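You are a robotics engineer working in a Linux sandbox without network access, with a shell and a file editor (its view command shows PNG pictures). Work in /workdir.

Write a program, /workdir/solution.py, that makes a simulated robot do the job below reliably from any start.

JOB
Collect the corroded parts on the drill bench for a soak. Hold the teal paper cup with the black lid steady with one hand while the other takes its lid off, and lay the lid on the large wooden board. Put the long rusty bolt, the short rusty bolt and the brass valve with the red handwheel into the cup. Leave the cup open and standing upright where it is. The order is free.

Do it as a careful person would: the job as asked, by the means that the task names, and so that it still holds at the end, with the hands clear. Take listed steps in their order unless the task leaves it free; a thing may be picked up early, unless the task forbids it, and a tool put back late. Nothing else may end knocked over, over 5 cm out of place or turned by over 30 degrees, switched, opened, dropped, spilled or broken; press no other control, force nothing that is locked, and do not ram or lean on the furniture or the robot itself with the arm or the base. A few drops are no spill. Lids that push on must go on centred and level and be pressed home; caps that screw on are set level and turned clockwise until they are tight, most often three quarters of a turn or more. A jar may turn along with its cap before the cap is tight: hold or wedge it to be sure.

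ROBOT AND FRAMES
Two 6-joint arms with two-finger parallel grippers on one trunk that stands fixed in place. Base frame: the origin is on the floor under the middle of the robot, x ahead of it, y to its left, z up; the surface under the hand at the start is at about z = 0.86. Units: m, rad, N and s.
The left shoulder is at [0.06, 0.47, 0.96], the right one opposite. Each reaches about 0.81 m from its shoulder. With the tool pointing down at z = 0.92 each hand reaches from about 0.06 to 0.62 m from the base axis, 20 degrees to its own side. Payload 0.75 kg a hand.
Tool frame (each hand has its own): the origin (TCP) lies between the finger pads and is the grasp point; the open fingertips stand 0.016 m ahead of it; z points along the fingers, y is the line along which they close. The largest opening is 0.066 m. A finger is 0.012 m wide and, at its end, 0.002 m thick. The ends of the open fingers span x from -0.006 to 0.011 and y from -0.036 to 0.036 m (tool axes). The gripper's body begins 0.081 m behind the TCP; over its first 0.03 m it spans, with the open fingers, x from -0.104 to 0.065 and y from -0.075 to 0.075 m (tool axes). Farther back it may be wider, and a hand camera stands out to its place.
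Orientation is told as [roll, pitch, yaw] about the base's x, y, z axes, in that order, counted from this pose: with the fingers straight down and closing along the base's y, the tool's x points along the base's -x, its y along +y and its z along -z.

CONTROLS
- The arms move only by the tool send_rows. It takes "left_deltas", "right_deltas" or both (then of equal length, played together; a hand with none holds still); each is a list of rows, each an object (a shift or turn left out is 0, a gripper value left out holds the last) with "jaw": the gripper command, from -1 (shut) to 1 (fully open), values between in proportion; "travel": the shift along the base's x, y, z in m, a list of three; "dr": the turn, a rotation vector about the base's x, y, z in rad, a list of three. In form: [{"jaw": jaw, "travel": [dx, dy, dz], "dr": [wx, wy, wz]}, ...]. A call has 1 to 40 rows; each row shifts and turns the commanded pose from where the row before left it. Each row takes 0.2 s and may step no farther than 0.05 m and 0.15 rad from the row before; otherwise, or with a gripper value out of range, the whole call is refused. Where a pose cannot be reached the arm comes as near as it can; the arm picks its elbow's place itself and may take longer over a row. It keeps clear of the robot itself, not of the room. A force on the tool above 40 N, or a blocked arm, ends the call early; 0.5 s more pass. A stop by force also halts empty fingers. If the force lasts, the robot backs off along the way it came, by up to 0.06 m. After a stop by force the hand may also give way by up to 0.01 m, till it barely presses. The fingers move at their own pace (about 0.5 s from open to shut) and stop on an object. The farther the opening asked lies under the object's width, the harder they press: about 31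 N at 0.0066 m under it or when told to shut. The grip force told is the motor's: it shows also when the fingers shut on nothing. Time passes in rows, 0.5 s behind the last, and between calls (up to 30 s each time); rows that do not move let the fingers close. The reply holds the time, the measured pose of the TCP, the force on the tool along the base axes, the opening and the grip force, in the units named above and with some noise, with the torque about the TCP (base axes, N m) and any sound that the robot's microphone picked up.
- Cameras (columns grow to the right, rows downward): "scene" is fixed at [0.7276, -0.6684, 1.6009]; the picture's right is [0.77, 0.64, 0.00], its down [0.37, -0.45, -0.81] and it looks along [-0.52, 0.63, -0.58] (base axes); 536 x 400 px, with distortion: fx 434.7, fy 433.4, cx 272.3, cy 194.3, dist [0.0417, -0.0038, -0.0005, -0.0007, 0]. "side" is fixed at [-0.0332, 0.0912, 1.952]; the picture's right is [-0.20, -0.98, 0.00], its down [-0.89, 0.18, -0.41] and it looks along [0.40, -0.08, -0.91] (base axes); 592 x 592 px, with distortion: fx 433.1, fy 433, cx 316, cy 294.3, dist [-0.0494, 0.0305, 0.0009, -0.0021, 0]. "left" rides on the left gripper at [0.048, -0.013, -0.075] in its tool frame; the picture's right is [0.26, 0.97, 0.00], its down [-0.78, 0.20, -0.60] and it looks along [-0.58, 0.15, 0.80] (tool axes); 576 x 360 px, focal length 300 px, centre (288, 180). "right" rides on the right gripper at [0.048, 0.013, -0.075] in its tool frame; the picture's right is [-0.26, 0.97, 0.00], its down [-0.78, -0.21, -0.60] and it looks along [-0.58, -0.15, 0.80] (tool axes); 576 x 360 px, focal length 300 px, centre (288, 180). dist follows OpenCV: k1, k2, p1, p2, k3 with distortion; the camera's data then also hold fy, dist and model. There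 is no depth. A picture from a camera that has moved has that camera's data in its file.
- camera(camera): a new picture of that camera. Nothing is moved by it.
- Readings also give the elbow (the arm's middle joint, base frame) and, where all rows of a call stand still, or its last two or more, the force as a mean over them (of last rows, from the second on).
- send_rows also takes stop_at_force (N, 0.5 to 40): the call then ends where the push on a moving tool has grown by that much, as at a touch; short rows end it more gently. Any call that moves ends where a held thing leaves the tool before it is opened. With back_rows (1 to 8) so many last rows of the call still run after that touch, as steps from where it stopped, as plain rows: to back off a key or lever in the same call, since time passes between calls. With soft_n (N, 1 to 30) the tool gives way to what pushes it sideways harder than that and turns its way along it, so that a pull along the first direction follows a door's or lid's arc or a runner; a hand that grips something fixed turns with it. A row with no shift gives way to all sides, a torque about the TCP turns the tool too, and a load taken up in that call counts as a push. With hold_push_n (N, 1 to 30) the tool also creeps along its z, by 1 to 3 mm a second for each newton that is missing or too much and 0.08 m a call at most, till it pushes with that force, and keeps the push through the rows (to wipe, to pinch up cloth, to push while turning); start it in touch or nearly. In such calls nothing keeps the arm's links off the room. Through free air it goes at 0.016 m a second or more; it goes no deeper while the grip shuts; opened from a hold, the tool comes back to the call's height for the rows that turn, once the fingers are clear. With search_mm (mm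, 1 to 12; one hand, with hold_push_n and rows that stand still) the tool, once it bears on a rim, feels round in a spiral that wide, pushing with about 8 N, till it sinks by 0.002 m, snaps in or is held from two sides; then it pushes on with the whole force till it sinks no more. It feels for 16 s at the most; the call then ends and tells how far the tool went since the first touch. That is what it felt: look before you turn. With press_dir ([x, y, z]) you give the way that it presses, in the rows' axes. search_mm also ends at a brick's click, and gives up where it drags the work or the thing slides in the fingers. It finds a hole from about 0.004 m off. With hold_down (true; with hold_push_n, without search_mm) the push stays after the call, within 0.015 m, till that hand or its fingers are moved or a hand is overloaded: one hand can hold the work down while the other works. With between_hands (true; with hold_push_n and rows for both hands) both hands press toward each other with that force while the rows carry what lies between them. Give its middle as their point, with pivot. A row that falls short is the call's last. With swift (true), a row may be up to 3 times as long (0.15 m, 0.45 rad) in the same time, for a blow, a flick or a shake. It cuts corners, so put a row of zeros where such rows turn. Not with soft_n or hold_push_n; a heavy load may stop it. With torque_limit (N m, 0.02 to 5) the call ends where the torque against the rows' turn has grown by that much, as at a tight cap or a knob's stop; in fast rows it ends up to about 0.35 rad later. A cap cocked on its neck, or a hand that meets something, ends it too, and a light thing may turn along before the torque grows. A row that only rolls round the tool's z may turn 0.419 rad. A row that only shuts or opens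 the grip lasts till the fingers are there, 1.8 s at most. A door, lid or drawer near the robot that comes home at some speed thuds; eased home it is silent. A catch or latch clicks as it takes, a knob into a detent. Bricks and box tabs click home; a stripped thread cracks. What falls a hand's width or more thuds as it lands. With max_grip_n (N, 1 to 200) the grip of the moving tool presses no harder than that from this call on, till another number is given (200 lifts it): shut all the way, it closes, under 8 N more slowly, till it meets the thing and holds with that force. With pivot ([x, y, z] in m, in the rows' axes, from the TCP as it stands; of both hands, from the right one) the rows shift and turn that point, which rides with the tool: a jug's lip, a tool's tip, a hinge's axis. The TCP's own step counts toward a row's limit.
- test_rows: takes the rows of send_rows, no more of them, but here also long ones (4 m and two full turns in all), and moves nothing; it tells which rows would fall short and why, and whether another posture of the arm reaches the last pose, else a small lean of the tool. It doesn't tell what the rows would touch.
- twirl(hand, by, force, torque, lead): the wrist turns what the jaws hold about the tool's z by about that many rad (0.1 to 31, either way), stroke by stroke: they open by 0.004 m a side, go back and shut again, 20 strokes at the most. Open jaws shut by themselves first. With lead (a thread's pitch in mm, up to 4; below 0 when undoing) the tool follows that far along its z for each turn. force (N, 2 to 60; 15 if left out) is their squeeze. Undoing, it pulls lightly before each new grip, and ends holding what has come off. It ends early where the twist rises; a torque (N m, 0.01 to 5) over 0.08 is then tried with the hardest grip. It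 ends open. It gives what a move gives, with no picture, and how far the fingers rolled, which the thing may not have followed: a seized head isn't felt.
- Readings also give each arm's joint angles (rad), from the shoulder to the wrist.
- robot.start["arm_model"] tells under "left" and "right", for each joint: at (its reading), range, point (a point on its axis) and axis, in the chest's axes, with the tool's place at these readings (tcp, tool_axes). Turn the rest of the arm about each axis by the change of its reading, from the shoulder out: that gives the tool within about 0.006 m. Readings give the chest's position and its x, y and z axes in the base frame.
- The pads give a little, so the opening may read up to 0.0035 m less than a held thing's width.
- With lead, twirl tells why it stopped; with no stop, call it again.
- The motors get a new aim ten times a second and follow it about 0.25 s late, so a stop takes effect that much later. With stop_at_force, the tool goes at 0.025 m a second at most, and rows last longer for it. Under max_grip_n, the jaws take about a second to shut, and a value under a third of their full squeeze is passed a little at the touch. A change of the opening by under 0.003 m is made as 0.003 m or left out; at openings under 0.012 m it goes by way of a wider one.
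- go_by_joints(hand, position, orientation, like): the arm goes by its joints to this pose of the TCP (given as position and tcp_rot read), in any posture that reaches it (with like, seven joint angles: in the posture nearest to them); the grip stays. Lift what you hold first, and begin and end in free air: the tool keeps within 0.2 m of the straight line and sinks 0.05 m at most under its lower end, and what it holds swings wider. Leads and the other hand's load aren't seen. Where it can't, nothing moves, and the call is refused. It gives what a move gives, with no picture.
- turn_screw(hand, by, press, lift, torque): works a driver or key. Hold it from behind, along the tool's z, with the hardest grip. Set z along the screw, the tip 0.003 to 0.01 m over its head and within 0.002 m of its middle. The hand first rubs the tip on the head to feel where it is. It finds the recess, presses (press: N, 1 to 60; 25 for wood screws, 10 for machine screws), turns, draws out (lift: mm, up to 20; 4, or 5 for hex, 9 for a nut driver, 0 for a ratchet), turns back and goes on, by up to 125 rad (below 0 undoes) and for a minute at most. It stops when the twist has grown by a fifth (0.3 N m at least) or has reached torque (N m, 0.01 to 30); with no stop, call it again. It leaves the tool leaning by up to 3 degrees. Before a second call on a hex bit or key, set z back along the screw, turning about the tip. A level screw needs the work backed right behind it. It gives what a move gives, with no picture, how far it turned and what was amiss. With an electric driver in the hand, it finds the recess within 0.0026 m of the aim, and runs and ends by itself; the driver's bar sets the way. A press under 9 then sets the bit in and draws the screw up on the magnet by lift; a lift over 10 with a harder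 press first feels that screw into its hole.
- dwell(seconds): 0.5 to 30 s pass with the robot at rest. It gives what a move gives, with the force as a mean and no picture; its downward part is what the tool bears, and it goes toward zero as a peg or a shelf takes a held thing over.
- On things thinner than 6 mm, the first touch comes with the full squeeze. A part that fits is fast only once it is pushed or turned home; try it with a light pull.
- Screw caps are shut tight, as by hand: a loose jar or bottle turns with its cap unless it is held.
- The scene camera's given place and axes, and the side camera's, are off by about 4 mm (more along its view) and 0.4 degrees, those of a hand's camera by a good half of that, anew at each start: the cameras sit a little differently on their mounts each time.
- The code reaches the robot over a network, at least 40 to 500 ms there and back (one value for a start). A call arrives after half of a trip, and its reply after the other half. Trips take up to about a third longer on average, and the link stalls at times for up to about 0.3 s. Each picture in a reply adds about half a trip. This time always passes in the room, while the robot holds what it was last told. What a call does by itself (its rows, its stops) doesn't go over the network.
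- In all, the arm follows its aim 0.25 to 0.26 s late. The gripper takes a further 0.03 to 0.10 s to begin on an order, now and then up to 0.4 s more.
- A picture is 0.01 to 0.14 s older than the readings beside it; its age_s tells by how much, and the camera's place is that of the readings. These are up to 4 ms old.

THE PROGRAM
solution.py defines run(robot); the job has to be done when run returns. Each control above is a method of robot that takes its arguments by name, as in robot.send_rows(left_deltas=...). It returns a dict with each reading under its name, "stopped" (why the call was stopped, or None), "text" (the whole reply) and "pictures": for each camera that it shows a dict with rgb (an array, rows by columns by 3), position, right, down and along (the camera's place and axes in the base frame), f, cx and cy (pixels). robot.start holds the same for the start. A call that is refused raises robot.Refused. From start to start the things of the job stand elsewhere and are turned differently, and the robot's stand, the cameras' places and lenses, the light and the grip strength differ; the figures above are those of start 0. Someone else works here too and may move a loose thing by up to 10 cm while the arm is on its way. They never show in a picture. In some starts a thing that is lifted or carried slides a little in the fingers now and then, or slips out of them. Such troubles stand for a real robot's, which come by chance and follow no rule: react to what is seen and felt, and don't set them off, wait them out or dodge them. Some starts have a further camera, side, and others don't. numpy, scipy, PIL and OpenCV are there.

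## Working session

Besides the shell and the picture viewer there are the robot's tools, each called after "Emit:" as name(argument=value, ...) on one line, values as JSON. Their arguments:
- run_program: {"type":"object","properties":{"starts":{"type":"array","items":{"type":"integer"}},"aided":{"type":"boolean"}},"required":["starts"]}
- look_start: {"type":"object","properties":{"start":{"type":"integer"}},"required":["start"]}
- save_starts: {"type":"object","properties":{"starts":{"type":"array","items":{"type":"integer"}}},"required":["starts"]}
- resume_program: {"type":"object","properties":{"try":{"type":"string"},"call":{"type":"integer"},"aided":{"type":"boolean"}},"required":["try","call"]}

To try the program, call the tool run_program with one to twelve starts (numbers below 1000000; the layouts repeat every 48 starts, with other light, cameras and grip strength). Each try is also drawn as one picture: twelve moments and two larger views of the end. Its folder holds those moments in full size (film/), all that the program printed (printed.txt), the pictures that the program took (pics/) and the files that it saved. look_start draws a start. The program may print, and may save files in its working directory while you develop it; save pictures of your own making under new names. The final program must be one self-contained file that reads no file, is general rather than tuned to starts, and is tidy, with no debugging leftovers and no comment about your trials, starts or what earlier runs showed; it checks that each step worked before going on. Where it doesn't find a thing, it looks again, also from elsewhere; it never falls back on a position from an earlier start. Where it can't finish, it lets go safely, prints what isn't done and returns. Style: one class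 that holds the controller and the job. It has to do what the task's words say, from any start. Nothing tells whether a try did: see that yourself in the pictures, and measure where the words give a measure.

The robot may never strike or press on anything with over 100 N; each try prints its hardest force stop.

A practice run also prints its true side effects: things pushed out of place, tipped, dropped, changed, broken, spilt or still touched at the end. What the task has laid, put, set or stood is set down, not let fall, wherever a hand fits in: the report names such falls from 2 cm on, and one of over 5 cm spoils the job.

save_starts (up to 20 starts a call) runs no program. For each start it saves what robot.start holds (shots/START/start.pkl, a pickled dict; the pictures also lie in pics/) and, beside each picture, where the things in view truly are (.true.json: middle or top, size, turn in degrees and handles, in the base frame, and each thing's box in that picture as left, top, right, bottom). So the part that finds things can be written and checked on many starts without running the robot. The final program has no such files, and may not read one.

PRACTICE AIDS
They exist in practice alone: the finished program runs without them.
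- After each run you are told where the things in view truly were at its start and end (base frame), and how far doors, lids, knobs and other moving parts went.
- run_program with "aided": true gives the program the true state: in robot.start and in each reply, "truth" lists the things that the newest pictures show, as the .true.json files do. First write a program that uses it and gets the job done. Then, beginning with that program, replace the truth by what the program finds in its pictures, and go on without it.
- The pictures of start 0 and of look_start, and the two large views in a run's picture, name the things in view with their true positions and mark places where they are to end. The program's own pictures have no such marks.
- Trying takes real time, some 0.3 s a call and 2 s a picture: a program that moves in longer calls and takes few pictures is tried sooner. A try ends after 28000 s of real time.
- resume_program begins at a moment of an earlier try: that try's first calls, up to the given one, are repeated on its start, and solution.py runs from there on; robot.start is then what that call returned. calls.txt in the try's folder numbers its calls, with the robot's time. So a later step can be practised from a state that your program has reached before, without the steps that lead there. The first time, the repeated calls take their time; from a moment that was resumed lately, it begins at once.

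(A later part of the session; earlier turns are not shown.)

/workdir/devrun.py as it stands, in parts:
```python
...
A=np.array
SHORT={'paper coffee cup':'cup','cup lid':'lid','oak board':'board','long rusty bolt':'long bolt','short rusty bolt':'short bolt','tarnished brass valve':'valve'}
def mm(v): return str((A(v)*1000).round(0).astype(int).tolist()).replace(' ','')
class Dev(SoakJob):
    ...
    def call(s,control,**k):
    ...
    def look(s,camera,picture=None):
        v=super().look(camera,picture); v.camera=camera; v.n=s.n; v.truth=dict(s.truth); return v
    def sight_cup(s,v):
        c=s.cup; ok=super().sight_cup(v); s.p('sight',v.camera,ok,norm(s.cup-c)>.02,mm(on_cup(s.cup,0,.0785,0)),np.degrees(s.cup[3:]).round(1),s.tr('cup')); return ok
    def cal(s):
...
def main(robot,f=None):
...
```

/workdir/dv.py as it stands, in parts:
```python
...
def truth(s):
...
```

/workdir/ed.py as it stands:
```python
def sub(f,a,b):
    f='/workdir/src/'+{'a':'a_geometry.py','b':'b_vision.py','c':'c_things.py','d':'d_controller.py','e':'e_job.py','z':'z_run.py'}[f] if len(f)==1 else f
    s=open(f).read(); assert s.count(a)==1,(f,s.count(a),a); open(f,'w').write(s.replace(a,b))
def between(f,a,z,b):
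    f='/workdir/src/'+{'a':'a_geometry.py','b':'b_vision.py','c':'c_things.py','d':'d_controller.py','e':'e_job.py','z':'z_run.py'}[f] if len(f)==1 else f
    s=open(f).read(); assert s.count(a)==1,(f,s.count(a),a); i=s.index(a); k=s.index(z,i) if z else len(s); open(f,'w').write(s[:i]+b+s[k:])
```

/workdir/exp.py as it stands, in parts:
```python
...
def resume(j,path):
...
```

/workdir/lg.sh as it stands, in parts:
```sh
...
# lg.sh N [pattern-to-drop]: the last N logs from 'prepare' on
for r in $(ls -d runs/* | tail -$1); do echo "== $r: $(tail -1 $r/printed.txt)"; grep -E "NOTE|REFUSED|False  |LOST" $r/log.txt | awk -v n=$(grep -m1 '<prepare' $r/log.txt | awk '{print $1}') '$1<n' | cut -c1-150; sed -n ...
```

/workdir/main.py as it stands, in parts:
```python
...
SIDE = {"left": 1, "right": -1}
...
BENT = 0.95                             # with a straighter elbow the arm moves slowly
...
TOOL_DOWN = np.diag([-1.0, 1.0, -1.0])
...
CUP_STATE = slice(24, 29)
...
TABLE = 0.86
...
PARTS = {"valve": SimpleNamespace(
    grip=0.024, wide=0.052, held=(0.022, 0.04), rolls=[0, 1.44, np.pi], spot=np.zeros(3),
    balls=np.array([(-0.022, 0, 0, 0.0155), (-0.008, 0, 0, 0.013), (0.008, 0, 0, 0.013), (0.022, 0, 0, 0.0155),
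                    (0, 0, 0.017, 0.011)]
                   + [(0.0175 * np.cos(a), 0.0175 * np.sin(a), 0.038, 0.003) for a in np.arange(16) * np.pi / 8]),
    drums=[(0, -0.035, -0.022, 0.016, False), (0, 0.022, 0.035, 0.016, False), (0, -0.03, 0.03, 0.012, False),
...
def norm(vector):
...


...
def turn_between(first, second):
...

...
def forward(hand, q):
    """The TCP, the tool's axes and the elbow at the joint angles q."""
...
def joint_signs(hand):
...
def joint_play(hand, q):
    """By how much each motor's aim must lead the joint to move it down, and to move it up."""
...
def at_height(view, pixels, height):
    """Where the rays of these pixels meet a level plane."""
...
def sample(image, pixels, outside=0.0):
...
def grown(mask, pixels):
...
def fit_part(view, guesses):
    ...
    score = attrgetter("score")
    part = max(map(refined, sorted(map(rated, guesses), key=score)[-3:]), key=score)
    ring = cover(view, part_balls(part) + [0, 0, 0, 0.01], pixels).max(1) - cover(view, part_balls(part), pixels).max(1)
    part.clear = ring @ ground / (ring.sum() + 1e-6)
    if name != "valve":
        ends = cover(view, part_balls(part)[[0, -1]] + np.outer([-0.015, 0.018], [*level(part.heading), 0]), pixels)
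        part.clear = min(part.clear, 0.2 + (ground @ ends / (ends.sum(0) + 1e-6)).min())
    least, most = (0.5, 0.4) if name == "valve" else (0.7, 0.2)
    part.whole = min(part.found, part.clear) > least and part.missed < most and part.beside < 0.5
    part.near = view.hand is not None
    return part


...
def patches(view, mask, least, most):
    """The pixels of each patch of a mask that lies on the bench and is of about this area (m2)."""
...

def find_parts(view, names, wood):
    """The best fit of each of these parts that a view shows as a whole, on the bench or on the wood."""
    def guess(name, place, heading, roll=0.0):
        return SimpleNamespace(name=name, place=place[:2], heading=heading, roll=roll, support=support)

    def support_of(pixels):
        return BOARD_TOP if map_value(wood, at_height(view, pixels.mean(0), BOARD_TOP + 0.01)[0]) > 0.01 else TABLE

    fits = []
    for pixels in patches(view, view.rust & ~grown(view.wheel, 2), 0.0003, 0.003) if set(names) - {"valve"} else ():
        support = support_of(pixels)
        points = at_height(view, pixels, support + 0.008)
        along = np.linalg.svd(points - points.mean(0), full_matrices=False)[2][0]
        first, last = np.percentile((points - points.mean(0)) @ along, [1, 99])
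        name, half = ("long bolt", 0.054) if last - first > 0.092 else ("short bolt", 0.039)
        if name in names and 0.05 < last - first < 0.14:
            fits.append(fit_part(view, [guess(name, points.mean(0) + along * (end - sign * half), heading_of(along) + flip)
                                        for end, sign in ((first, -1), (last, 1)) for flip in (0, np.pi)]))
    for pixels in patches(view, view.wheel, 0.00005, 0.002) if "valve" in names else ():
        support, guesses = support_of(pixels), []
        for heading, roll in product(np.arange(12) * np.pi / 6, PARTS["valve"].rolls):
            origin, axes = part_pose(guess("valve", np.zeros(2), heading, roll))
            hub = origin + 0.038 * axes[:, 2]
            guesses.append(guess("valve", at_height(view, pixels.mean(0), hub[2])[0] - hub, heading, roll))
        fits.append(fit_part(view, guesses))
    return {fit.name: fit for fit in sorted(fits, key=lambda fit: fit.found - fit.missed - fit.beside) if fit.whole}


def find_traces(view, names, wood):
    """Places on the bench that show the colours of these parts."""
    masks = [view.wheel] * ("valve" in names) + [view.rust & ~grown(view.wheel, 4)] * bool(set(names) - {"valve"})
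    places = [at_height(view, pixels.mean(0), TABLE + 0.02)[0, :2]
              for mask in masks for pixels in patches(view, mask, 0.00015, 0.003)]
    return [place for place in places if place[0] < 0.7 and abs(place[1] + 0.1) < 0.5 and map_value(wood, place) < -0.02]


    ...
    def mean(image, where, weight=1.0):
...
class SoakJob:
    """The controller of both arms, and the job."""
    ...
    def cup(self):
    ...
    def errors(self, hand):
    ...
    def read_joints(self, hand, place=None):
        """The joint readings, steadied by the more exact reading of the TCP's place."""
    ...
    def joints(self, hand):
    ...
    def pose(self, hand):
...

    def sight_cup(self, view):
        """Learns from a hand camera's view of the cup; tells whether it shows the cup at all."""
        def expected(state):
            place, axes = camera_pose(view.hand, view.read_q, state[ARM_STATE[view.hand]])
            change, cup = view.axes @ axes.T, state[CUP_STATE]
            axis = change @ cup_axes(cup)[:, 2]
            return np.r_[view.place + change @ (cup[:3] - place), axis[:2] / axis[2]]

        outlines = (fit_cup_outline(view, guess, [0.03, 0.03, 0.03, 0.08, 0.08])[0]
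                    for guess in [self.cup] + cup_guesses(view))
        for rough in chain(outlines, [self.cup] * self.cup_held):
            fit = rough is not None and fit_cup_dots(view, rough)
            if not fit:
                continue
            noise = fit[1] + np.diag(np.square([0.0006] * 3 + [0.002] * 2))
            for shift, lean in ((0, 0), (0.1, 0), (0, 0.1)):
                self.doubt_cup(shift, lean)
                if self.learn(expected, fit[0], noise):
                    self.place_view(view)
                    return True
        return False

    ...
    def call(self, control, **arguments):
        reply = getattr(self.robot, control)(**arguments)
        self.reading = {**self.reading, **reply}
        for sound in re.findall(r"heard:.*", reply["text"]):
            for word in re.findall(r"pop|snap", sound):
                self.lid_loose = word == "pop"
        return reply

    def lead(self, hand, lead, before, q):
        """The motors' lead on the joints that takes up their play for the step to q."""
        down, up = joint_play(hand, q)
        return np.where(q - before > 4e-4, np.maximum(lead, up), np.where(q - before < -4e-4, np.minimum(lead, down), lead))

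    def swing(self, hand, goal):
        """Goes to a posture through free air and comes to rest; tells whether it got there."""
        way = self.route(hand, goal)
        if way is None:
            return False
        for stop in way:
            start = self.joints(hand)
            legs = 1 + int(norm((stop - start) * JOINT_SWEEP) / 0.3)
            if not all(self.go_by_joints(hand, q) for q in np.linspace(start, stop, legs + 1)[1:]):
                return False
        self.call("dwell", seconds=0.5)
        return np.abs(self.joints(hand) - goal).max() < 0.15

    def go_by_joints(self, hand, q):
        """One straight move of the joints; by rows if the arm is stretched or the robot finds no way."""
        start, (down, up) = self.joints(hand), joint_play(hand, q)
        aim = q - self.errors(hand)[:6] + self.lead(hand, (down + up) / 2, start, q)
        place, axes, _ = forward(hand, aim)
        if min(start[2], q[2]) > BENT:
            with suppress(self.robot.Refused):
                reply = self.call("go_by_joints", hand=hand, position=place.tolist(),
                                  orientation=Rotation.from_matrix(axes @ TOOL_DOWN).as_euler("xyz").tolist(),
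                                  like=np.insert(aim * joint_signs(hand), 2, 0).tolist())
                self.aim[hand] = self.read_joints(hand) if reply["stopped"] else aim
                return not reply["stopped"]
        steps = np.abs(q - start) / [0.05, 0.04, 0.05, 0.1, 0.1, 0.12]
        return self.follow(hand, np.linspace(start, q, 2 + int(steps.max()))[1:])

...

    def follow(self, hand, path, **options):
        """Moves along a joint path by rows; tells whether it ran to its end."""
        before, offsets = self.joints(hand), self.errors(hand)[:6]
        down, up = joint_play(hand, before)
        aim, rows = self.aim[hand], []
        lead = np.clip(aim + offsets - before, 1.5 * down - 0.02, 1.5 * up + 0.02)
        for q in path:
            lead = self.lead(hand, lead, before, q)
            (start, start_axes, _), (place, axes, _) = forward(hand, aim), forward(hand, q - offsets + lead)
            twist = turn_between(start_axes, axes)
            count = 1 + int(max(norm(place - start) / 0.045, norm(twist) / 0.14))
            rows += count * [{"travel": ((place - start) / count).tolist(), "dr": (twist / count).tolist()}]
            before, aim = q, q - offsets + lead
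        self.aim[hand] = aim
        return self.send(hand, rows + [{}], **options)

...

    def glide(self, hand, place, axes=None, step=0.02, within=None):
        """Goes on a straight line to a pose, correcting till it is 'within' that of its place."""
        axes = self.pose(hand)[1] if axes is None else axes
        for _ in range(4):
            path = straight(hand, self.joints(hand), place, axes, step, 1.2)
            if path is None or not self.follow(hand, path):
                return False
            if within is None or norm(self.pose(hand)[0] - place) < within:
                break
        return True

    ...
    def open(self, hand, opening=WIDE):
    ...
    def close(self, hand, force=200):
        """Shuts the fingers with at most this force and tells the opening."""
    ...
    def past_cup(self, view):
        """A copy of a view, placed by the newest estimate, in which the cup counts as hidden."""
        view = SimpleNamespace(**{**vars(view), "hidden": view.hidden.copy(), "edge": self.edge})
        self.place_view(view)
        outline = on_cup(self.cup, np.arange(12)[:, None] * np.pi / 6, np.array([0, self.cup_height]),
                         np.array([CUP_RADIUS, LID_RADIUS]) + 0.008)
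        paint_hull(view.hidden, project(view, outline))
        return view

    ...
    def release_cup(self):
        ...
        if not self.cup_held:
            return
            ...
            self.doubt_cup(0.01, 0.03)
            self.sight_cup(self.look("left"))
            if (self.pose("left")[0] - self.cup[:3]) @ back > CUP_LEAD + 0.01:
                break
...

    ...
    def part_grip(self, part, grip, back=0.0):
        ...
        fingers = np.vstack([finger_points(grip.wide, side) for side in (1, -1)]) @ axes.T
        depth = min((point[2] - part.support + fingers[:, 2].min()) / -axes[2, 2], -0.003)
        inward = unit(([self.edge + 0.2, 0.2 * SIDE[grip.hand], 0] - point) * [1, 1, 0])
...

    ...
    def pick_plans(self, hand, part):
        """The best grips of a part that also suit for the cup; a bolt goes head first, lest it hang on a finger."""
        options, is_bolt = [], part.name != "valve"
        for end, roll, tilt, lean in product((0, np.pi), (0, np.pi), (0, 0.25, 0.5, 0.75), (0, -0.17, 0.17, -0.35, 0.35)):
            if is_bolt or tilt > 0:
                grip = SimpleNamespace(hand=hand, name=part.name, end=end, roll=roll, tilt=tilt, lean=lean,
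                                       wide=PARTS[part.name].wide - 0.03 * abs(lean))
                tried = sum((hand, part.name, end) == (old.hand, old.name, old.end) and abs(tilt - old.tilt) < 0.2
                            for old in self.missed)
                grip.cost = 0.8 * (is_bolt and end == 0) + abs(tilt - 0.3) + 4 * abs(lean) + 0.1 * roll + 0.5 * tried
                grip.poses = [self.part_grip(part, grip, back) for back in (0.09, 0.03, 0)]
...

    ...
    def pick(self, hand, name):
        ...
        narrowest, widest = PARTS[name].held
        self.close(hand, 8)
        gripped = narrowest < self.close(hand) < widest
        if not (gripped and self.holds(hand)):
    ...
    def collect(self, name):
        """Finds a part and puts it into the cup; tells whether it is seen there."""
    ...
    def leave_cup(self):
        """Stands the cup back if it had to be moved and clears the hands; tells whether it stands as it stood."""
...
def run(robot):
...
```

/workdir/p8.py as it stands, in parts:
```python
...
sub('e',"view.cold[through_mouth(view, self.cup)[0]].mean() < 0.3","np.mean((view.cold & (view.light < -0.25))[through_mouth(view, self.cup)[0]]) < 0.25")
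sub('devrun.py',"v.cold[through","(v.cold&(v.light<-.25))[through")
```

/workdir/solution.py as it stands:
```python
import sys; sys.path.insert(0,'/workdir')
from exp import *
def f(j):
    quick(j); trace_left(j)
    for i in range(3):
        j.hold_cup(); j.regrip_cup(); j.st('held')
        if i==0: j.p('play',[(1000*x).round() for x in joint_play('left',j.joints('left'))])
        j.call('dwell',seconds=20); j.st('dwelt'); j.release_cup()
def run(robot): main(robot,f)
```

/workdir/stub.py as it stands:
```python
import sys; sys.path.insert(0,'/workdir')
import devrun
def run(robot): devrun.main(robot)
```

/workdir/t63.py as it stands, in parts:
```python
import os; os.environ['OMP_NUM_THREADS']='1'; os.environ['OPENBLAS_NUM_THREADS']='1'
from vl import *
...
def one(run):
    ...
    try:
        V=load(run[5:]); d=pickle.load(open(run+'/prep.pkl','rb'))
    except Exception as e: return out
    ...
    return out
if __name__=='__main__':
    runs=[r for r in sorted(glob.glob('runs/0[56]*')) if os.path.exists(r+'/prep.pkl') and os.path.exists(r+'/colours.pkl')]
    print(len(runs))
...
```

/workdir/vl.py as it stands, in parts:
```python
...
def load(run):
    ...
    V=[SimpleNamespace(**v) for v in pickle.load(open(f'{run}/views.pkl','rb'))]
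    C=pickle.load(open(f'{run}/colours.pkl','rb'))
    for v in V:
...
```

View /workdir/view/c.png

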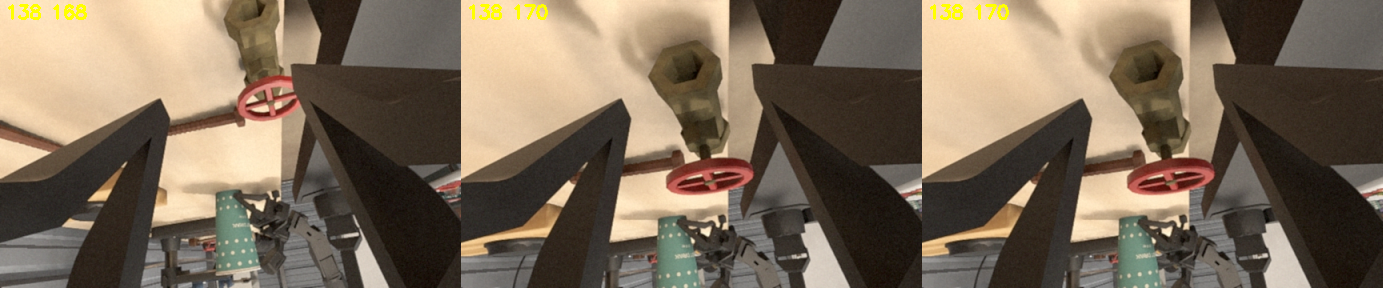

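```bash
cd /workdir && cat > p9.py <<'EOF'
from ed import *
sub('d','''        self.reading = {**self.reading, **reply}
''','''        self.reading = {**self.reading, **reply}
        if reply["stopped"]:                    # a stop leaves both arms slack where they are
            self.aim = {hand: self.slack_aim(hand) for hand in SIDE}
''')
sub('d','''    def lead(self, hand, lead, before, q):''','''    def slack_aim(self, hand):
        """The motors' aim at which they just bear the arm's weight."""
        return self.read_joints(hand) + np.mean(joint_play(hand, self.joints(hand)), 0)

    def lead(self, hand, lead, before, q):''')
sub('d','''                self.aim[hand] = self.read_joints(hand) if reply["stopped"] else aim
                return not reply["stopped"]
''','''                return not reply["stopped"]
''')
sub('d','''        start, (down, up) = self.joints(hand), joint_play(hand, q)
        aim = q - self.errors(hand)[:6] + self.lead(hand, (down + up) / 2, start, q)
        place, axes, _ = forward(hand, aim)
        if min(start[2], q[2]) > BENT:
            with suppress(self.robot.Refused):
                reply = self.call("go_by_joints", hand=hand, position=place.tolist(),
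                                  orientation=Rotation.from_matrix(axes @ TOOL_DOWN).as_euler("xyz").tolist(),
                                  like=np.insert(aim * joint_signs(hand), 2, 0).tolist())
                return not reply["stopped"]
''','''        start = self.joints(hand)
        aim = q - self.errors(hand)[:6] + self.lead(hand, np.mean(joint_play(hand, q), 0), start, q)
        place, axes, _ = forward(hand, aim)
        if min(start[2], q[2]) > BENT:
            with suppress(self.robot.Refused):
                if self.call("go_by_joints", hand=hand, position=place.tolist(),
                             orientation=Rotation.from_matrix(axes @ TOOL_DOWN).as_euler("xyz").tolist(),
                             like=np.insert(aim * joint_signs(hand), 2, 0).tolist())["stopped"]:
                    return False
                self.aim[hand] = aim
                return True
''')
between('d','    def follow(self','    def glide(self','''    def follow(self, hand, path):
        """Moves along a joint path by rows; tells whether it ran to its end."""
        before, offsets, aims = self.joints(hand), self.errors(hand)[:6], []
        down, up = joint_play(hand, before)
        lead = np.clip(self.aim[hand] + offsets - before, 1.5 * down - 0.02, 1.5 * up + 0.02)
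        for q in path:
            lead, before = self.lead(hand, lead, before, q), q
            aims.append(q - offsets + lead)
        return self.drive(hand, aims)

    def drive(self, hand, aims):
        """Takes the motors' aim through these joint angles."""
        rows = []
        for aim in aims:
            (start, start_axes, _), (place, axes, _) = forward(hand, self.aim[hand]), forward(hand, aim)
            twist = turn_between(start_axes, axes)
            count = 1 + int(max(norm(place - start) / 0.045, norm(twist) / 0.14))
            rows += count * [{"travel": ((place - start) / count).tolist(), "dr": (twist / count).tolist()}]
            self.aim[hand] = aim
        return self.send(hand, rows + [{}])

    def relax(self, hand):
        """Takes off any push that the hand has built up against what it touches."""
        self.drive(hand, [self.slack_aim(hand)])

    def send(self, hand, rows, **options):
        return not any(self.call("send_rows", **{f"{hand}_deltas": rows[first:first + 40]}, **options)["stopped"]
                       for first in range(0, len(rows), 40))

''')
sub('e','''        self.close(hand, 8)
''','''        self.relax(hand)
''')
sub('e','''(point[2] - part.support + fingers[:, 2].min())''','''(point[2] - part.support - grip.spare + fingers[:, 2].min())''')
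sub('e','''        options, is_bolt = [], part.name != "valve"
''','''        options, is_bolt = [], part.name != "valve"
        missed = [old for old in self.missed if old.name == part.name]
        spare = min(0.001 * len(missed), 0.002) + (0 if is_bolt else 0.004)     # the fingertips' height
''')
sub('e','''                                       wide=PARTS[part.name].wide - 0.03 * abs(lean))
                tried = sum((hand, part.name, end) == (old.hand, old.name, old.end) and abs(tilt - old.tilt) < 0.2
                            for old in self.missed)
''','''                                       spare=spare, wide=PARTS[part.name].wide - 0.03 * abs(lean))
                tried = sum((hand, end) == (old.hand, old.end) and abs(tilt - old.tilt) < 0.2 for old in missed)
''')
# sighting with given guesses
sub('d','''    def sight_cup(self, view):
''','''    def sight_cup(self, view, guesses=()):
''')
sub('d','''chain(outlines, [self.cup] * self.cup_held)''','''chain(outlines, [self.cup] * self.cup_held, guesses)''')
sub('e','''            self.sight_cup(self.look("left"))
            if (self''','''            self.sight_cup(self.look("left"), [self.cup + np.r_[by * back, 0, 0] for by in (0, 0.007, 0.014, 0.02)])
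            if (self''')
sub('devrun.py','''    def sight_cup(s,v):
        c=s.cup; ok=super().sight_cup(v);''','''    def sight_cup(s,v,*a):
        c=s.cup; ok=super().sight_cup(v,*a)
        if a: s.p('BACKED z',mm(s.pose('left')[0][2]-TABLE),'lead',mm(norm(s.cup[:2]-s.pose('left')[0][:2])))
        pass;''')
# parts by the cup, hue
sub('d','''"edge": self.edge})''','''"edge": self.edge, "cup": self.cup})''')
sub('c','''    part.whole = min(part.found, part.clear) > least and part.missed < most and part.beside < 0.5
''','''    if norm(part.place - view.cup[:2]) < 0.1 and part.found > least + 0.12 and part.beside < 0.3:
        part.clear = 1.0                        # the cup hides and shades the ground beside it
    part.whole = min(part.found, part.clear) > least and part.missed < most and part.beside < 0.5
''')
sub('c','''    for pixels in patches(view, view.rust & ~grown(view.wheel, 2), 0.0003, 0.003) if set(names) - {"valve"} else ():
''','''    for pixels in rust_patches(view, 2, 0.0003) if set(names) - {"valve"} else ():
''')
sub('c','''def find_parts(view, names, wood):''','''def rust_patches(view, off_wheel, least):
    """The patches of rust, which is redder than wood in the shade, some pixels off the valve's wheel."""
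    return [pixels for pixels in patches(view, view.rust & ~grown(view.wheel, off_wheel), least, 0.003)
            if np.median(sample(view.red + view.blue, pixels)) > (0.11 if view.hand else 0.075)]


def find_parts(view, names, wood):''')
sub('c','''    masks = [view.wheel] * ("valve" in names) + [view.rust & ~grown(view.wheel, 4)] * bool(set(names) - {"valve"})
    places = [at_height(view, pixels.mean(0), TABLE + 0.02)[0, :2]
              for mask in masks for pixels in patches(view, mask, 0.00015, 0.003)]
''','''    found = chain(patches(view, view.wheel, 0.00015, 0.003) if "valve" in names else (),
                  rust_patches(view, 4, 0.00015) if set(names) - {"valve"} else ())
    places = [at_height(view, pixels.mean(0), TABLE + 0.02)[0, :2] for pixels in found]
''')
EOF
python p9.py; sed -i 's/        pass; s.p(/        s.p(/' devrun.py; grep -n "BACKED" -A1 devrun.py; grep -n "follow(" src/*.py
cat > t65.py <<'EOF'
import os; os.environ['OMP_NUM_THREADS']='1'
from vl import *
cv2.setNumThreads(1)
from multiprocessing import Pool
def one(run):
    out=[]
    V=load(run[5:]); d=pickle.load(open(run+'/prep.pkl','rb'))
    j=SoakJob.__new__(SoakJob); vars(j).update(d)
    for v in V:
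        if not hasattr(v,'noticed') or not v.truth: continue
        j.state[CUP_STATE]=v.noticed[0]; j.cup_height=v.noticed[1]
        h=v.hand; v.hand=None; w=j.past_cup(v); w.hand=v.hand=h
        for px in patches(w,w.rust&~grown(w.wheel,2),.0003,.003):
            p=at_height(w,px.mean(0),TABLE+.01)[0]
            dist=min([norm(p-v.truth[n]['centre']) for n in ('long bolt','short bolt') if n in v.truth]+[9])
            out.append((bool(h),dist,np.median(sample(w.red+w.blue,px)),run[5:],v.n))
    return out
if __name__=='__main__':
    runs=[r for r in sorted(glob.glob('runs/0[56]*')) if os.path.exists(r+'/prep.pkl') and os.path.exists(r+'/colours.pkl')]
    with Pool(2) as p: res=sum(p.map(one,runs,1),[])
    for h in (True,False):
        for name,f in (('true',lambda d:d<.025),('false',lambda d:d>.1)):
            x=[r[2] for r in res if r[0]==h and f(r[1])]; print(h,name,len(x),np.percentile(x,[0,1,5,10,50,75,90,95,100]).round(3))
    print([r for r in res if r[0] and r[1]<.025 and r[2]<.13])
EOF
python t65.py
```

```text
39:        if a: s.p('BACKED z',mm(s.pose('left')[0][2]-TABLE),'lead',mm(norm(s.cup[:2]-s.pose('left')[0][:2])))
40-        s.p('sight',v.camera,ok,norm(s.cup-c)>.02,mm(on_cup(s.cup,0,.0785,0)),np.degrees(s.cup[3:]).round(1),s.tr('cup')); return ok
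src/d_controller.py:280:        return self.follow(hand, np.linspace(start, q, 2 + int(steps.max()))[1:])
src/d_controller.py:285:    def follow(self, hand, path):
src/d_controller.py:319:            if path is None or not self.follow(hand, path):
True true 442 [0.148 0.161 0.168 0.174 0.192 0.2   0.206 0.209 0.217]
True false 182 [0.037 0.04  0.042 0.043 0.052 0.063 0.126 0.187 0.2  ]
False true 395 [0.074 0.082 0.096 0.103 0.131 0.148 0.17  0.178 0.189]
False false 152 [0.034 0.035 0.038 0.039 0.046 0.06  0.242 0.267 0.346]
[]
```

```bash
cd /workdir && python - <<'EOF'
from ed import *
sub('c','(0.11 if view.hand else 0.075)','(0.1 if view.hand else 0.07)')
EOF
cp stub.py solution.py; python -c "import devrun"
```

```text
(no output)
```

Emit:
run_program(starts=[126,136,138,141], aided=true)

```text
start 126: the program ran to its end; ended at 498 s after 286 calls; force stops 0; side effects: none; picture: runs/064_start126/film.png
truly, at the start (base frame, m): paper coffee cup middle [0.386, 0.049, 0.941], turned -86.0 degrees; long rusty bolt middle [0.346, -0.126, 0.868], turned -134.0 degrees; short rusty bolt middle [0.272, -0.249, 0.868], turned -122.0 degrees; tarnished brass valve middle [0.283, -0.367, 0.888], turned -75.0 degrees; drill vise screw middle [0.403, 0.455, 1.07], turned to -0.0 degrees (shut 0.0, open 2520.0); drill vise jaw middle [0.48, 0.455, 1.069], slid to -0.0 (shut 0.0, open 0.028); drill press chuck middle [0.535, 0.455, 1.212], turned to 0.0 degrees (shut 0.0, open 360.0); drill press switch middle [0.47, 0.455, 1.331], turned to -0.0 degrees (shut 0.0, open 50.0); drill press table middle [0.54, 0.455, 1.041], slid to 0.06 (shut 0.0, open 0.08); drill press feed lever middle [0.57, 0.369, 1.33], turned to -0.0 degrees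 (shut 0.0, open 160.0); cup lid middle [0.386, 0.049, 1.032], turned -86.0 degrees; table crank middle [0.67, 0.383, 1.068], turned to -0.0 degrees (shut -2160.0, open 720.0)
truly, at the end (base frame, m): paper coffee cup middle [0.391, 0.044, 0.941], turned -87.0 degrees; long rusty bolt middle [0.406, 0.036, 0.92], turned -12.0 degrees; short rusty bolt middle [0.376, 0.036, 0.905], turned 53.0 degrees; tarnished brass valve middle [0.392, 0.047, 0.91], turned -100.0 degrees; drill vise screw middle [0.403, 0.455, 1.07], turned to -0.0 degrees (shut 0.0, open 2520.0); drill press switch middle [0.47, 0.455, 1.331], turned to -0.0 degrees (shut 0.0, open 50.0); drill vise jaw middle [0.48, 0.455, 1.069], slid to -0.0 (shut 0.0, open 0.028); drill press chuck middle [0.535, 0.455, 1.212], turned to 0.0 degrees (shut 0.0, open 360.0); drill press table middle [0.54, 0.455, 1.041], slid to 0.06 (shut 0.0, open 0.08); drill press feed lever middle [0.57, 0.369, 1.33], turned to -0.0 degrees (shut 0.0, open 160.0); pine block middle [0.5, -0.459, 0.875], turned 0.0 degrees
truly, parts that move: drill vise screw turns from 0 (shut) to 2520 (open) degrees: -0 at the start, -0 to -0 on the way, -0 at the end; drill vise jaw slides from 0 (shut) to 28 (open) mm: -0 at the start, -0 to -0 on the way, -0 at the end; drill press chuck turns from 0 (shut) to 360 (open) degrees: 0 at the start, 0 to 0 on the way, 0 at the end; drill press switch turns from 0 (shut) to 50 (open) degrees: -0 at the start, -0 to -0 on the way, -0 at the end; drill press table slides from 0 (shut) to 80 (open) mm: 60 at the start, 60 to 60 on the way, 60 at the end; drill press feed lever turns from 0 (shut) to 160 (open) degrees: -0 at the start, -0 to -0 on the way, -0 at the end; table crank turns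 from -2160 (shut) to 720 (open) degrees: -0 at the start, -0 to -0 on the way, -0 at the end; belt cover turns from 0 (shut) to 100 (open) degrees: -0 at the start, -0 to -0 on the way, -0 at the end
The job is done.

start 136: the program ran to its end; ended at 449 s after 318 calls; force stops 0; side effects: none; picture: runs/064_start136/film.png
truly, at the start (base frame, m): paper coffee cup middle [0.419, 0.065, 0.941], turned -58.0 degrees; long rusty bolt middle [0.397, -0.105, 0.868], turned -142.0 degrees; short rusty bolt middle [0.5, -0.224, 0.868], turned -161.0 degrees; tarnished brass valve middle [0.353, -0.293, 0.888], turned -142.0 degrees; drill vise screw middle [0.453, 0.505, 1.07], turned to -0.0 degrees (shut 0.0, open 2520.0); drill vise jaw middle [0.53, 0.505, 1.069], slid to -0.0 (shut 0.0, open 0.028); drill press switch middle [0.52, 0.505, 1.331], turned to -0.0 degrees (shut 0.0, open 50.0); drill press chuck middle [0.585, 0.505, 1.212], turned to 0.0 degrees (shut 0.0, open 360.0); drill press table middle [0.59, 0.505, 1.041], slid to 0.06 (shut 0.0, open 0.08); drill press feed lever middle [0.62, 0.419, 1.33], turned to -0.0 degrees (shut 0.0, open 160.0); pine block middle [0.55, -0.455, 0.875], turned 0.0 degrees; cup lid middle [0.419, 0.065, 1.032], turned -58.0 degrees
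truly, at the end (base frame, m): paper coffee cup middle [0.425, 0.066, 0.941], turned -60.0 degrees; long rusty bolt middle [0.442, 0.058, 0.92], turned 10.0 degrees; short rusty bolt middle [0.411, 0.06, 0.905], turned 4.0 degrees; tarnished brass valve middle [0.426, 0.069, 0.91], turned 81.0 degrees; drill vise screw middle [0.453, 0.505, 1.07], turned to -0.0 degrees (shut 0.0, open 2520.0); drill press switch middle [0.52, 0.505, 1.331], turned to -0.0 degrees (shut 0.0, open 50.0); drill vise jaw middle [0.53, 0.505, 1.069], slid to -0.0 (shut 0.0, open 0.028); drill press chuck middle [0.585, 0.505, 1.212], turned to 0.0 degrees (shut 0.0, open 360.0); drill press table middle [0.59, 0.505, 1.041], slid to 0.06 (shut 0.0, open 0.08); drill press feed lever middle [0.62, 0.419, 1.33], turned to -0.0 degrees (shut 0.0, open 160.0)
truly, parts that move: drill vise screw turns from 0 (shut) to 2520 (open) degrees: -0 at the start, -0 to -0 on the way, -0 at the end; drill vise jaw slides from 0 (shut) to 28 (open) mm: -0 at the start, -0 to -0 on the way, -0 at the end; drill press switch turns from 0 (shut) to 50 (open) degrees: -0 at the start, -0 to -0 on the way, -0 at the end; drill press chuck turns from 0 (shut) to 360 (open) degrees: 0 at the start, 0 to 0 on the way, 0 at the end; drill press table slides from 0 (shut) to 80 (open) mm: 60 at the start, 60 to 60 on the way, 60 at the end; drill press feed lever turns from 0 (shut) to 160 (open) degrees: -0 at the start, -0 to -0 on the way, -0 at the end
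The job is done.

start 138: the program ran to its end; ended at 402 s after 267 calls; force stops 0; side effects: none; picture: runs/064_start138/film.png
truly, at the start (base frame, m): paper coffee cup middle [0.357, 0.129, 0.941], turned -51.0 degrees; long rusty bolt middle [0.338, -0.207, 0.868], turned 5.0 degrees; short rusty bolt middle [0.498, -0.244, 0.868], turned 99.0 degrees; tarnished brass valve middle [0.262, -0.293, 0.888], turned -86.0 degrees; drill vise screw middle [0.403, 0.505, 1.07], turned to -0.0 degrees (shut 0.0, open 2520.0); drill vise jaw middle [0.48, 0.505, 1.069], slid to -0.0 (shut 0.0, open 0.028); drill press chuck middle [0.535, 0.505, 1.212], turned to 0.0 degrees (shut 0.0, open 360.0); drill press switch middle [0.47, 0.505, 1.331], turned to -0.0 degrees (shut 0.0, open 50.0); drill press table middle [0.54, 0.505, 1.041], slid to 0.06 (shut 0.0, open 0.08); drill press quill middle [0.535, 0.505, 1.303], slid to -0.0 (shut 0.0, open 0.07); drill press feed lever middle [0.57, 0.419, 1.33], turned to -0.0 degrees (shut 0.0, open 160.0); pine block middle [0.5, -0.466, 0.875], turned 0.0 degrees; cup lid middle [0.357, 0.129, 1.032], turned -51.0 degrees; table crank middle [0.67, 0.433, 1.068], turned to -0.0 degrees (shut -2160.0, open 720.0)
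truly, at the end (base frame, m): paper coffee cup middle [0.359, 0.127, 0.941], turned -53.0 degrees; long rusty bolt middle [0.376, 0.134, 0.92], turned 69.0 degrees; short rusty bolt middle [0.343, 0.12, 0.905], turned 62.0 degrees; tarnished brass valve middle [0.359, 0.13, 0.91], turned 88.0 degrees; drill vise screw middle [0.403, 0.505, 1.07], turned to -0.0 degrees (shut 0.0, open 2520.0); drill press switch middle [0.47, 0.505, 1.331], turned to -0.0 degrees (shut 0.0, open 50.0); drill vise jaw middle [0.48, 0.505, 1.069], slid to -0.0 (shut 0.0, open 0.028); drill press chuck middle [0.535, 0.505, 1.212], turned to 0.0 degrees (shut 0.0, open 360.0); drill press quill middle [0.535, 0.505, 1.303], slid to -0.0 (shut 0.0, open 0.07); drill press table middle [0.54, 0.505, 1.041], slid to 0.06 (shut 0.0, open 0.08); drill press feed lever middle [0.57, 0.419, 1.33], turned to -0.0 degrees (shut 0.0, open 160.0); pine block middle [0.5, -0.466, 0.875], turned 0.0 degrees
truly, parts that move: drill vise screw turns from 0 (shut) to 2520 (open) degrees: -0 at the start, -0 to -0 on the way, -0 at the end; drill vise jaw slides from 0 (shut) to 28 (open) mm: -0 at the start, -0 to -0 on the way, -0 at the end; drill press chuck turns from 0 (shut) to 360 (open) degrees: 0 at the start, 0 to 0 on the way, 0 at the end; drill press switch turns from 0 (shut) to 50 (open) degrees: -0 at the start, -0 to -0 on the way, -0 at the end; drill press table slides from 0 (shut) to 80 (open) mm: 60 at the start, 60 to 60 on the way, 60 at the end; drill press quill slides from 0 (shut) to 70 (open) mm: -0 at the start, -0 to -0 on the way, -0 at the end; drill press feed lever turns from 0 (shut) to 160 (open) degrees: -0 at the start, -0 to -0 on the way, -0 at the end; table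 crank turns from -2160 (shut) to 720 (open) degrees: -0 at the start, -0 to -0 on the way, -0 at the end
The job is done.

start 141: the program ran to its end; ended at 432 s after 254 calls; force stops 0; side effects: none; picture: runs/064_start141/film.png
truly, at the start (base frame, m): paper coffee cup middle [0.352, 0.028, 0.941], turned -80.0 degrees; long rusty bolt middle [0.307, -0.158, 0.868], turned -20.0 degrees; short rusty bolt middle [0.265, -0.351, 0.868], turned -81.0 degrees; tarnished brass valve middle [0.431, -0.271, 0.888], turned -84.0 degrees; drill vise screw middle [0.403, 0.505, 1.07], turned to -0.0 degrees (shut 0.0, open 2520.0); drill vise jaw middle [0.48, 0.505, 1.069], slid to -0.0 (shut 0.0, open 0.028); drill press chuck middle [0.535, 0.505, 1.212], turned to 0.0 degrees (shut 0.0, open 360.0); drill press table middle [0.54, 0.505, 1.041], slid to 0.06 (shut 0.0, open 0.08); cup lid middle [0.352, 0.028, 1.032], turned -80.0 degrees; drill press feed lever middle [0.57, 0.419, 1.33], turned to -0.0 degrees (shut 0.0, open 160.0); table crank middle [0.67, 0.433, 1.068], turned to -0.0 degrees (shut -2160.0, open 720.0)
truly, at the end (base frame, m): paper coffee cup middle [0.354, 0.028, 0.941], turned -82.0 degrees; long rusty bolt middle [0.37, 0.02, 0.92], turned 93.0 degrees; short rusty bolt middle [0.339, 0.023, 0.905], turned 72.0 degrees; tarnished brass valve middle [0.355, 0.031, 0.91], turned 85.0 degrees; drill press feed lever middle [0.57, 0.419, 1.33], turned to -0.0 degrees (shut 0.0, open 160.0); pine block middle [0.5, -0.518, 0.875], turned 0.0 degrees
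truly, parts that move: drill vise screw turns from 0 (shut) to 2520 (open) degrees: -0 at the start, -0 to -0 on the way, -0 at the end; drill vise jaw slides from 0 (shut) to 28 (open) mm: -0 at the start, -0 to -0 on the way, -0 at the end; drill press chuck turns from 0 (shut) to 360 (open) degrees: 0 at the start, 0 to 0 on the way, 0 at the end; drill press table slides from 0 (shut) to 80 (open) mm: 60 at the start, 60 to 60 on the way, 60 at the end; drill press feed lever turns from 0 (shut) to 160 (open) degrees: -0 at the start, -0 to -0 on the way, -0 at the end; table crank turns from -2160 (shut) to 720 (open) degrees: -0 at the start, -0 to -0 on the way, -0 at the end; belt cover turns from 0 (shut) to 100 (open) degrees: -0 at the start, -0 to -0 on the way, -0 at the end
The job is done.
```

```bash
cd /workdir; for r in $(ls -d runs/* | tail -4); do echo "== $r $(tail -1 $r/printed.txt)"; grep -E "NOTE|closed r|BACKED|ERROR|END|<pick|<move_cup|SLID" $r/log.txt | sed -E 's/  +/ /g; s/ cup\[[^ ]*//; s/ from [0-9]+//' | cut -c1-140; done
```

```text
== runs/064_start126 The job is done.
 88 148 NOTE send_rows ['heard: pop']
 94 162 closed r [372,21,1058] F [-4. -4. 1.] op 0.0 0.1 lid[399,68,1030]y-94t0
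103 181 closed r [353,-26,1174] F [-2. -2. 1.] op 0.0 0.0 lid[399,69,1030]y-94t0
131 233 closed r [361,-11,1047] F [-3. -4. 3.] op 0.0155 7.9 lid[383,28,1037]y-96t13
177 313 closed r [271,-342,882] F [ 2. -1. -1.] op 0.0313 33.3 valve[282,-367,888]y-74t0
179 318 <pick(right,valve) {end=3.14 roll=0.00 tilt=0.25 lean=0.00} valve[294,-331,972]y-73t5
186 328 SLID valve 9 dip 21.0 q [84. 83. 31.] F 9.0
218 381 closed r [340,-131,879] F [-2. -1. 0.] op 0.0109 33.2 long bolt[347,-128,868]y-133t2
220 386 <pick(right,long bolt) {end=3.14 roll=0.00 tilt=0.25 lean=0.00} long bolt[350,-157,955]y-134t3
250 438 closed r [262,-259,878] F [4. 4. 2.] op 0.0107 32.7 short bolt[272,-249,868]y-122t4
252 443 <pick(right,short bolt) {end=3.14 roll=0.00 tilt=0.25 lean=0.00} short bolt[284,-260,953]y-123t4
276 482 BACKED z 22 lead 37
285 498 END [] cpu42 lid[556,-103,898]y-145t0 valve[392,47,910]y-100t85 long bolt[406,36,920]y-12t90 short bolt[376,36,905]y53t90
== runs/064_start136 The job is done.
121 164 NOTE send_rows ['heard: pop']
127 175 closed r [406,49,1054] F [ -7. -10. 0.] op 0.0161 8.3 lid[438,78,1040]y-57t21
165 234 <pick(right,valve) None valve[340,-365,888]y-143t0
183 258 closed r [320,-379,880] F [-1. 0. -0.] op 0.0302 28.9 valve[340,-365,889]y-143t3
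184 260 NOTE send_rows stopped in row 5 (right hand): the held thing left []
185 262 <pick(right,valve) None valve[337,-366,888]y-140t0
203 287 closed r [318,-381,880] F [7. 2. 0.] op 0.031 28.9 valve[337,-366,888]y-140t0
205 291 <pick(right,valve) {end=0.00 roll=0.00 tilt=0.25 lean=0.00} valve[337,-362,975]y-140t0
214 301 SLID valve 5 dip 17.0 q [72. 76. 31.] F 13.0
246 347 closed r [390,-109,879] F [3. 3. 1.] op 0.0108 28.9 long bolt[397,-105,868]y-142t3
248 351 <pick(right,long bolt) {end=3.14 roll=0.00 tilt=0.25 lean=0.00} long bolt[396,-136,954]y-142t2
280 396 closed r [490,-224,879] F [ 0. -2. 0.] op 0.0108 29.1 short bolt[500,-223,868]y-161t3
282 400 <pick(right,short bolt) {end=3.14 roll=0.00 tilt=0.25 lean=0.00} short bolt[477,-208,956]y-161t4
310 437 BACKED z 24 lead 37
318 449 END [] cpu47 lid[601,-42,898]y-47t0 valve[426,69,910]y81t85 long bolt[442,58,920]y10t90 short bolt[411,60,905]y4t90
== runs/064_start138 The job is done.
 98 142 NOTE send_rows ['heard: pop']
104 153 closed r [348,98,1054] F [-5. -8. -0.] op 0.0159 9.0 lid[363,146,1039]y-50t19
149 222 closed r [255,-322,880] F [ 3. 1. -1.] op 0.0296 33.3 valve[262,-293,889]y-86t1
151 227 <pick(right,valve) {end=3.14 roll=0.00 tilt=0.25 lean=0.00} valve[283,-302,975]y-85t2
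161 239 SLID valve 5 dip 16.0 q [ 67. -107. -32.] F 11.0
196 294 closed r [332,-210,880] F [2. 0. 1.] op 0.0109 33.4 long bolt[338,-207,868]y5t2
198 298 <pick(right,long bolt) {end=3.14 roll=0.00 tilt=0.25 lean=0.00} long bolt[383,-205,951]y5t3
229 347 closed r [489,-241,881] F [-1. -1. 0.] op 0.0109 33.3 short bolt[498,-244,868]y98t4
231 352 <pick(right,short bolt) {end=3.14 roll=0.00 tilt=0.25 lean=0.00} short bolt[478,-206,955]y98t3
257 388 BACKED z 22 lead 37
266 402 END [] cpu37 lid[561,-40,898]y-104t0 valve[359,130,910]y88t85 long bolt[376,134,920]y69t73 short bolt[343,120,905]y62t90
== runs/064_start141 The job is done.
 94 155 NOTE send_rows ['heard: pop']
100 168 closed r [350,6,1056] F [-4. -6. 2.] op 0.0154 7.8 lid[352,26,1050]y-71t13
148 250 closed r [436,-294,881] F [ 3. 0. -1.] op 0.0311 33.2 valve[431,-271,888]y-85t0
150 254 <pick(right,valve) {end=0.00 roll=0.00 tilt=0.25 lean=0.00} valve[435,-272,974]y-85t0
184 312 closed r [311,-156,879] F [ 2. 3. -1.] op 0.0109 33.0 long bolt[307,-158,868]y-20t2
186 316 <pick(right,long bolt) {end=3.14 roll=0.00 tilt=0.25 lean=0.00} long bolt[351,-173,957]y-20t3
220 373 closed r [270,-358,878] F [ 1. 2. -0.] op 0.0109 33.0 short bolt[265,-350,868]y-81t3
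222 378 <pick(right,short bolt) {end=3.14 roll=0.00 tilt=0.25 lean=0.00} short bolt[285,-359,953]y-82t3
246 418 BACKED z 20 lead 35
254 432 END [] cpu35 lid[536,-67,898]y-82t0 valve[355,31,910]y85t85 long bolt[370,20,920]y93t90 short bolt[339,23,905]y72t90
```

```bash
cd /workdir && python - <<'EOF'
from ed import *
sub('e','''        spare = min(0.001 * len(missed), 0.002) + (0 if is_bolt else 0.004)     # the fingertips' height
''','''        # The fingertips stay a little higher after a miss, and where one could catch on the bench's edge.
        spare = 0.001 * min(len(missed) + (part.place[0] < self.edge + 0.05), 2) + (0 if is_bolt else 0.002)
''')
EOF
cat > solution.py <<'EOF'
import sys; sys.path.insert(0,'/workdir')
from exp import *
def f(j):
    resume(j,'061_start136/snap225'); j.aim={h:j.slack_aim(h) for h in SIDE}; j.aim['right']=j.read_joints('right')
    j.parts={}; j.wanted=['short bolt']; j.watch=('cup','short bolt')
    if j.collect('short bolt'): j.wanted=[]
    j.leave_cup()
def run(robot): main(robot,f)
EOF
```

```text
(no output)
```

Emit:
resume_program(try="061_start136", call=249, aided=true)

```text
start 136: the program ran to its end; ended at 453 s after 56 calls; force stops 0; side effects: none; picture: runs/065_start136/film.png
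truly, at the start (base frame, m): paper coffee cup middle [0.419, 0.065, 0.941], turned -58.0 degrees; long rusty bolt middle [0.397, -0.105, 0.868], turned -142.0 degrees; short rusty bolt middle [0.5, -0.224, 0.868], turned -161.0 degrees; tarnished brass valve middle [0.353, -0.293, 0.888], turned -142.0 degrees; drill vise screw middle [0.453, 0.505, 1.07], turned to -0.0 degrees (shut 0.0, open 2520.0); drill vise jaw middle [0.53, 0.505, 1.069], slid to -0.0 (shut 0.0, open 0.028); drill press switch middle [0.52, 0.505, 1.331], turned to -0.0 degrees (shut 0.0, open 50.0); drill press chuck middle [0.585, 0.505, 1.212], turned to 0.0 degrees (shut 0.0, open 360.0); drill press table middle [0.59, 0.505, 1.041], slid to 0.06 (shut 0.0, open 0.08); drill press feed lever middle [0.62, 0.419, 1.33], turned to -0.0 degrees (shut 0.0, open 160.0); pine block middle [0.55, -0.455, 0.875], turned 0.0 degrees; cup lid middle [0.419, 0.065, 1.032], turned -58.0 degrees
truly, at the end (base frame, m): paper coffee cup middle [0.422, 0.063, 0.941], turned -60.0 degrees; long rusty bolt middle [0.437, 0.055, 0.92], turned 34.0 degrees; short rusty bolt middle [0.405, 0.059, 0.905], turned 18.0 degrees; tarnished brass valve middle [0.423, 0.066, 0.91], turned 81.0 degrees; drill vise screw middle [0.453, 0.505, 1.07], turned to -0.0 degrees (shut 0.0, open 2520.0); drill press switch middle [0.52, 0.505, 1.331], turned to -0.0 degrees (shut 0.0, open 50.0); drill vise jaw middle [0.53, 0.505, 1.069], slid to -0.0 (shut 0.0, open 0.028); drill press chuck middle [0.585, 0.505, 1.212], turned to 0.0 degrees (shut 0.0, open 360.0); drill press table middle [0.59, 0.505, 1.041], slid to 0.06 (shut 0.0, open 0.08); drill press feed lever middle [0.62, 0.419, 1.33], turned to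 -0.0 degrees (shut 0.0, open 160.0)
truly, parts that move: drill vise screw turns from 0 (shut) to 2520 (open) degrees: -0 at the start, -0 to -0 on the way, -0 at the end; drill vise jaw slides from 0 (shut) to 28 (open) mm: -0 at the start, -0 to -0 on the way, -0 at the end; drill press switch turns from 0 (shut) to 50 (open) degrees: -0 at the start, -0 to -0 on the way, -0 at the end; drill press chuck turns from 0 (shut) to 360 (open) degrees: 0 at the start, 0 to 0 on the way, 0 at the end; drill press table slides from 0 (shut) to 80 (open) mm: 60 at the start, 60 to 60 on the way, 60 at the end; drill press feed lever turns from 0 (shut) to 160 (open) degrees: -0 at the start, -0 to -0 on the way, -0 at the end
```

```bash
cd /workdir && cat $(ls -d runs/* | tail -1)/log.txt | grep -v "notice [a-z]* w0.[0-9]*$" | sed -E 's/  +/ /g' | cut -c1-160
```

```text
231 378 notice right w0.076 s:[-1,2]1d f0.88m0.02b0.07c1.00
231 378 <look_at([436,1]) view from 227 
231 378 <survey(['short bolt'],None) True from 225 
237 388 notice right w0.076 s:[-6,-2]-0d f0.88m0.04b0.11c1.00
242 394 notice right w0.076 s:[-7,-3]-0d f0.84m0.02b0.04c1.00
248 403 inhand short bolt send_rows [-6,-2,26] op 0.0095 29.7 dip 43 xup -0.64 t 54
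249 404 closed r [406,-3,882] F [2. 2. 0.] op 0.0095 29.1 cup[422,63,941]y-60t0 short bolt[423,12,868]y-149t54
251 408 <pick(right,short bolt) {end=3.14 roll=0.00 tilt=0.75 lean=-0.35} from 231 cup[422,63,941]y-60t0 short bolt[390,-63,930]y-149t53
258 416 hover short bolt 5 dip 43.0 q [60. 13. 50.] F 9.0
261 423 <put_in_cup({end=3.14 roll=0.00 tilt=0.75 lean=-0.35}) True from 251 cup[422,63,941]y-60t0 short bolt[405,59,905]y-169t90
262 425 <free_from_part() True from 261 cup[422,63,941]y-60t0 short bolt[405,59,905]y-152t90
265 429 <look_at([420,64,942],0.24) view from 262 
265 429 shows right 1 2 [18,-14,156] cold 0.12
265 429 <lies_in_cup(short bolt) True from 262 cup[422,63,941]y-60t0 short bolt[405,59,905]y-151t90
265 429 INCUP 265 -101 v[-3,0,910]y81t85 l[5,16,920]y-124t90 s[7,-16,905]y-151t90
265 429 <collect(short bolt) True from 225 cup[422,63,941]y-60t0 short bolt[405,59,905]y-151t90
270 437 <rest(right) True from 265 
273 440 BACKED z 20 lead 37
273 440 sight left True False [420,66,941] [0. 0.1] cup[422,63,941]y-60t0
275 445 <release_cup() None from 270 cup[422,63,941]y-60t0 short bolt[405,59,905]y18t90
275 445 <release_cup() None from 275 cup[422,63,941]y-60t0 short bolt[405,59,905]y18t90
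276 445 sight left True False [421,65,941] [0. 0.1] cup[422,63,941]y-60t0
281 453 <rest(left) True from 276 
281 453 <leave_cup() True from 265 cup[422,63,941]y-60t0 short bolt[405,59,905]y18t90
281 453 END [] cpu8 cup[422,63,941]y-60t0 lid[600,-51,898]y-50t0 valve[423,66,910]y81t85 long bolt[437,55,920]y34t90 short bolt[405,59,905]y18t90
```

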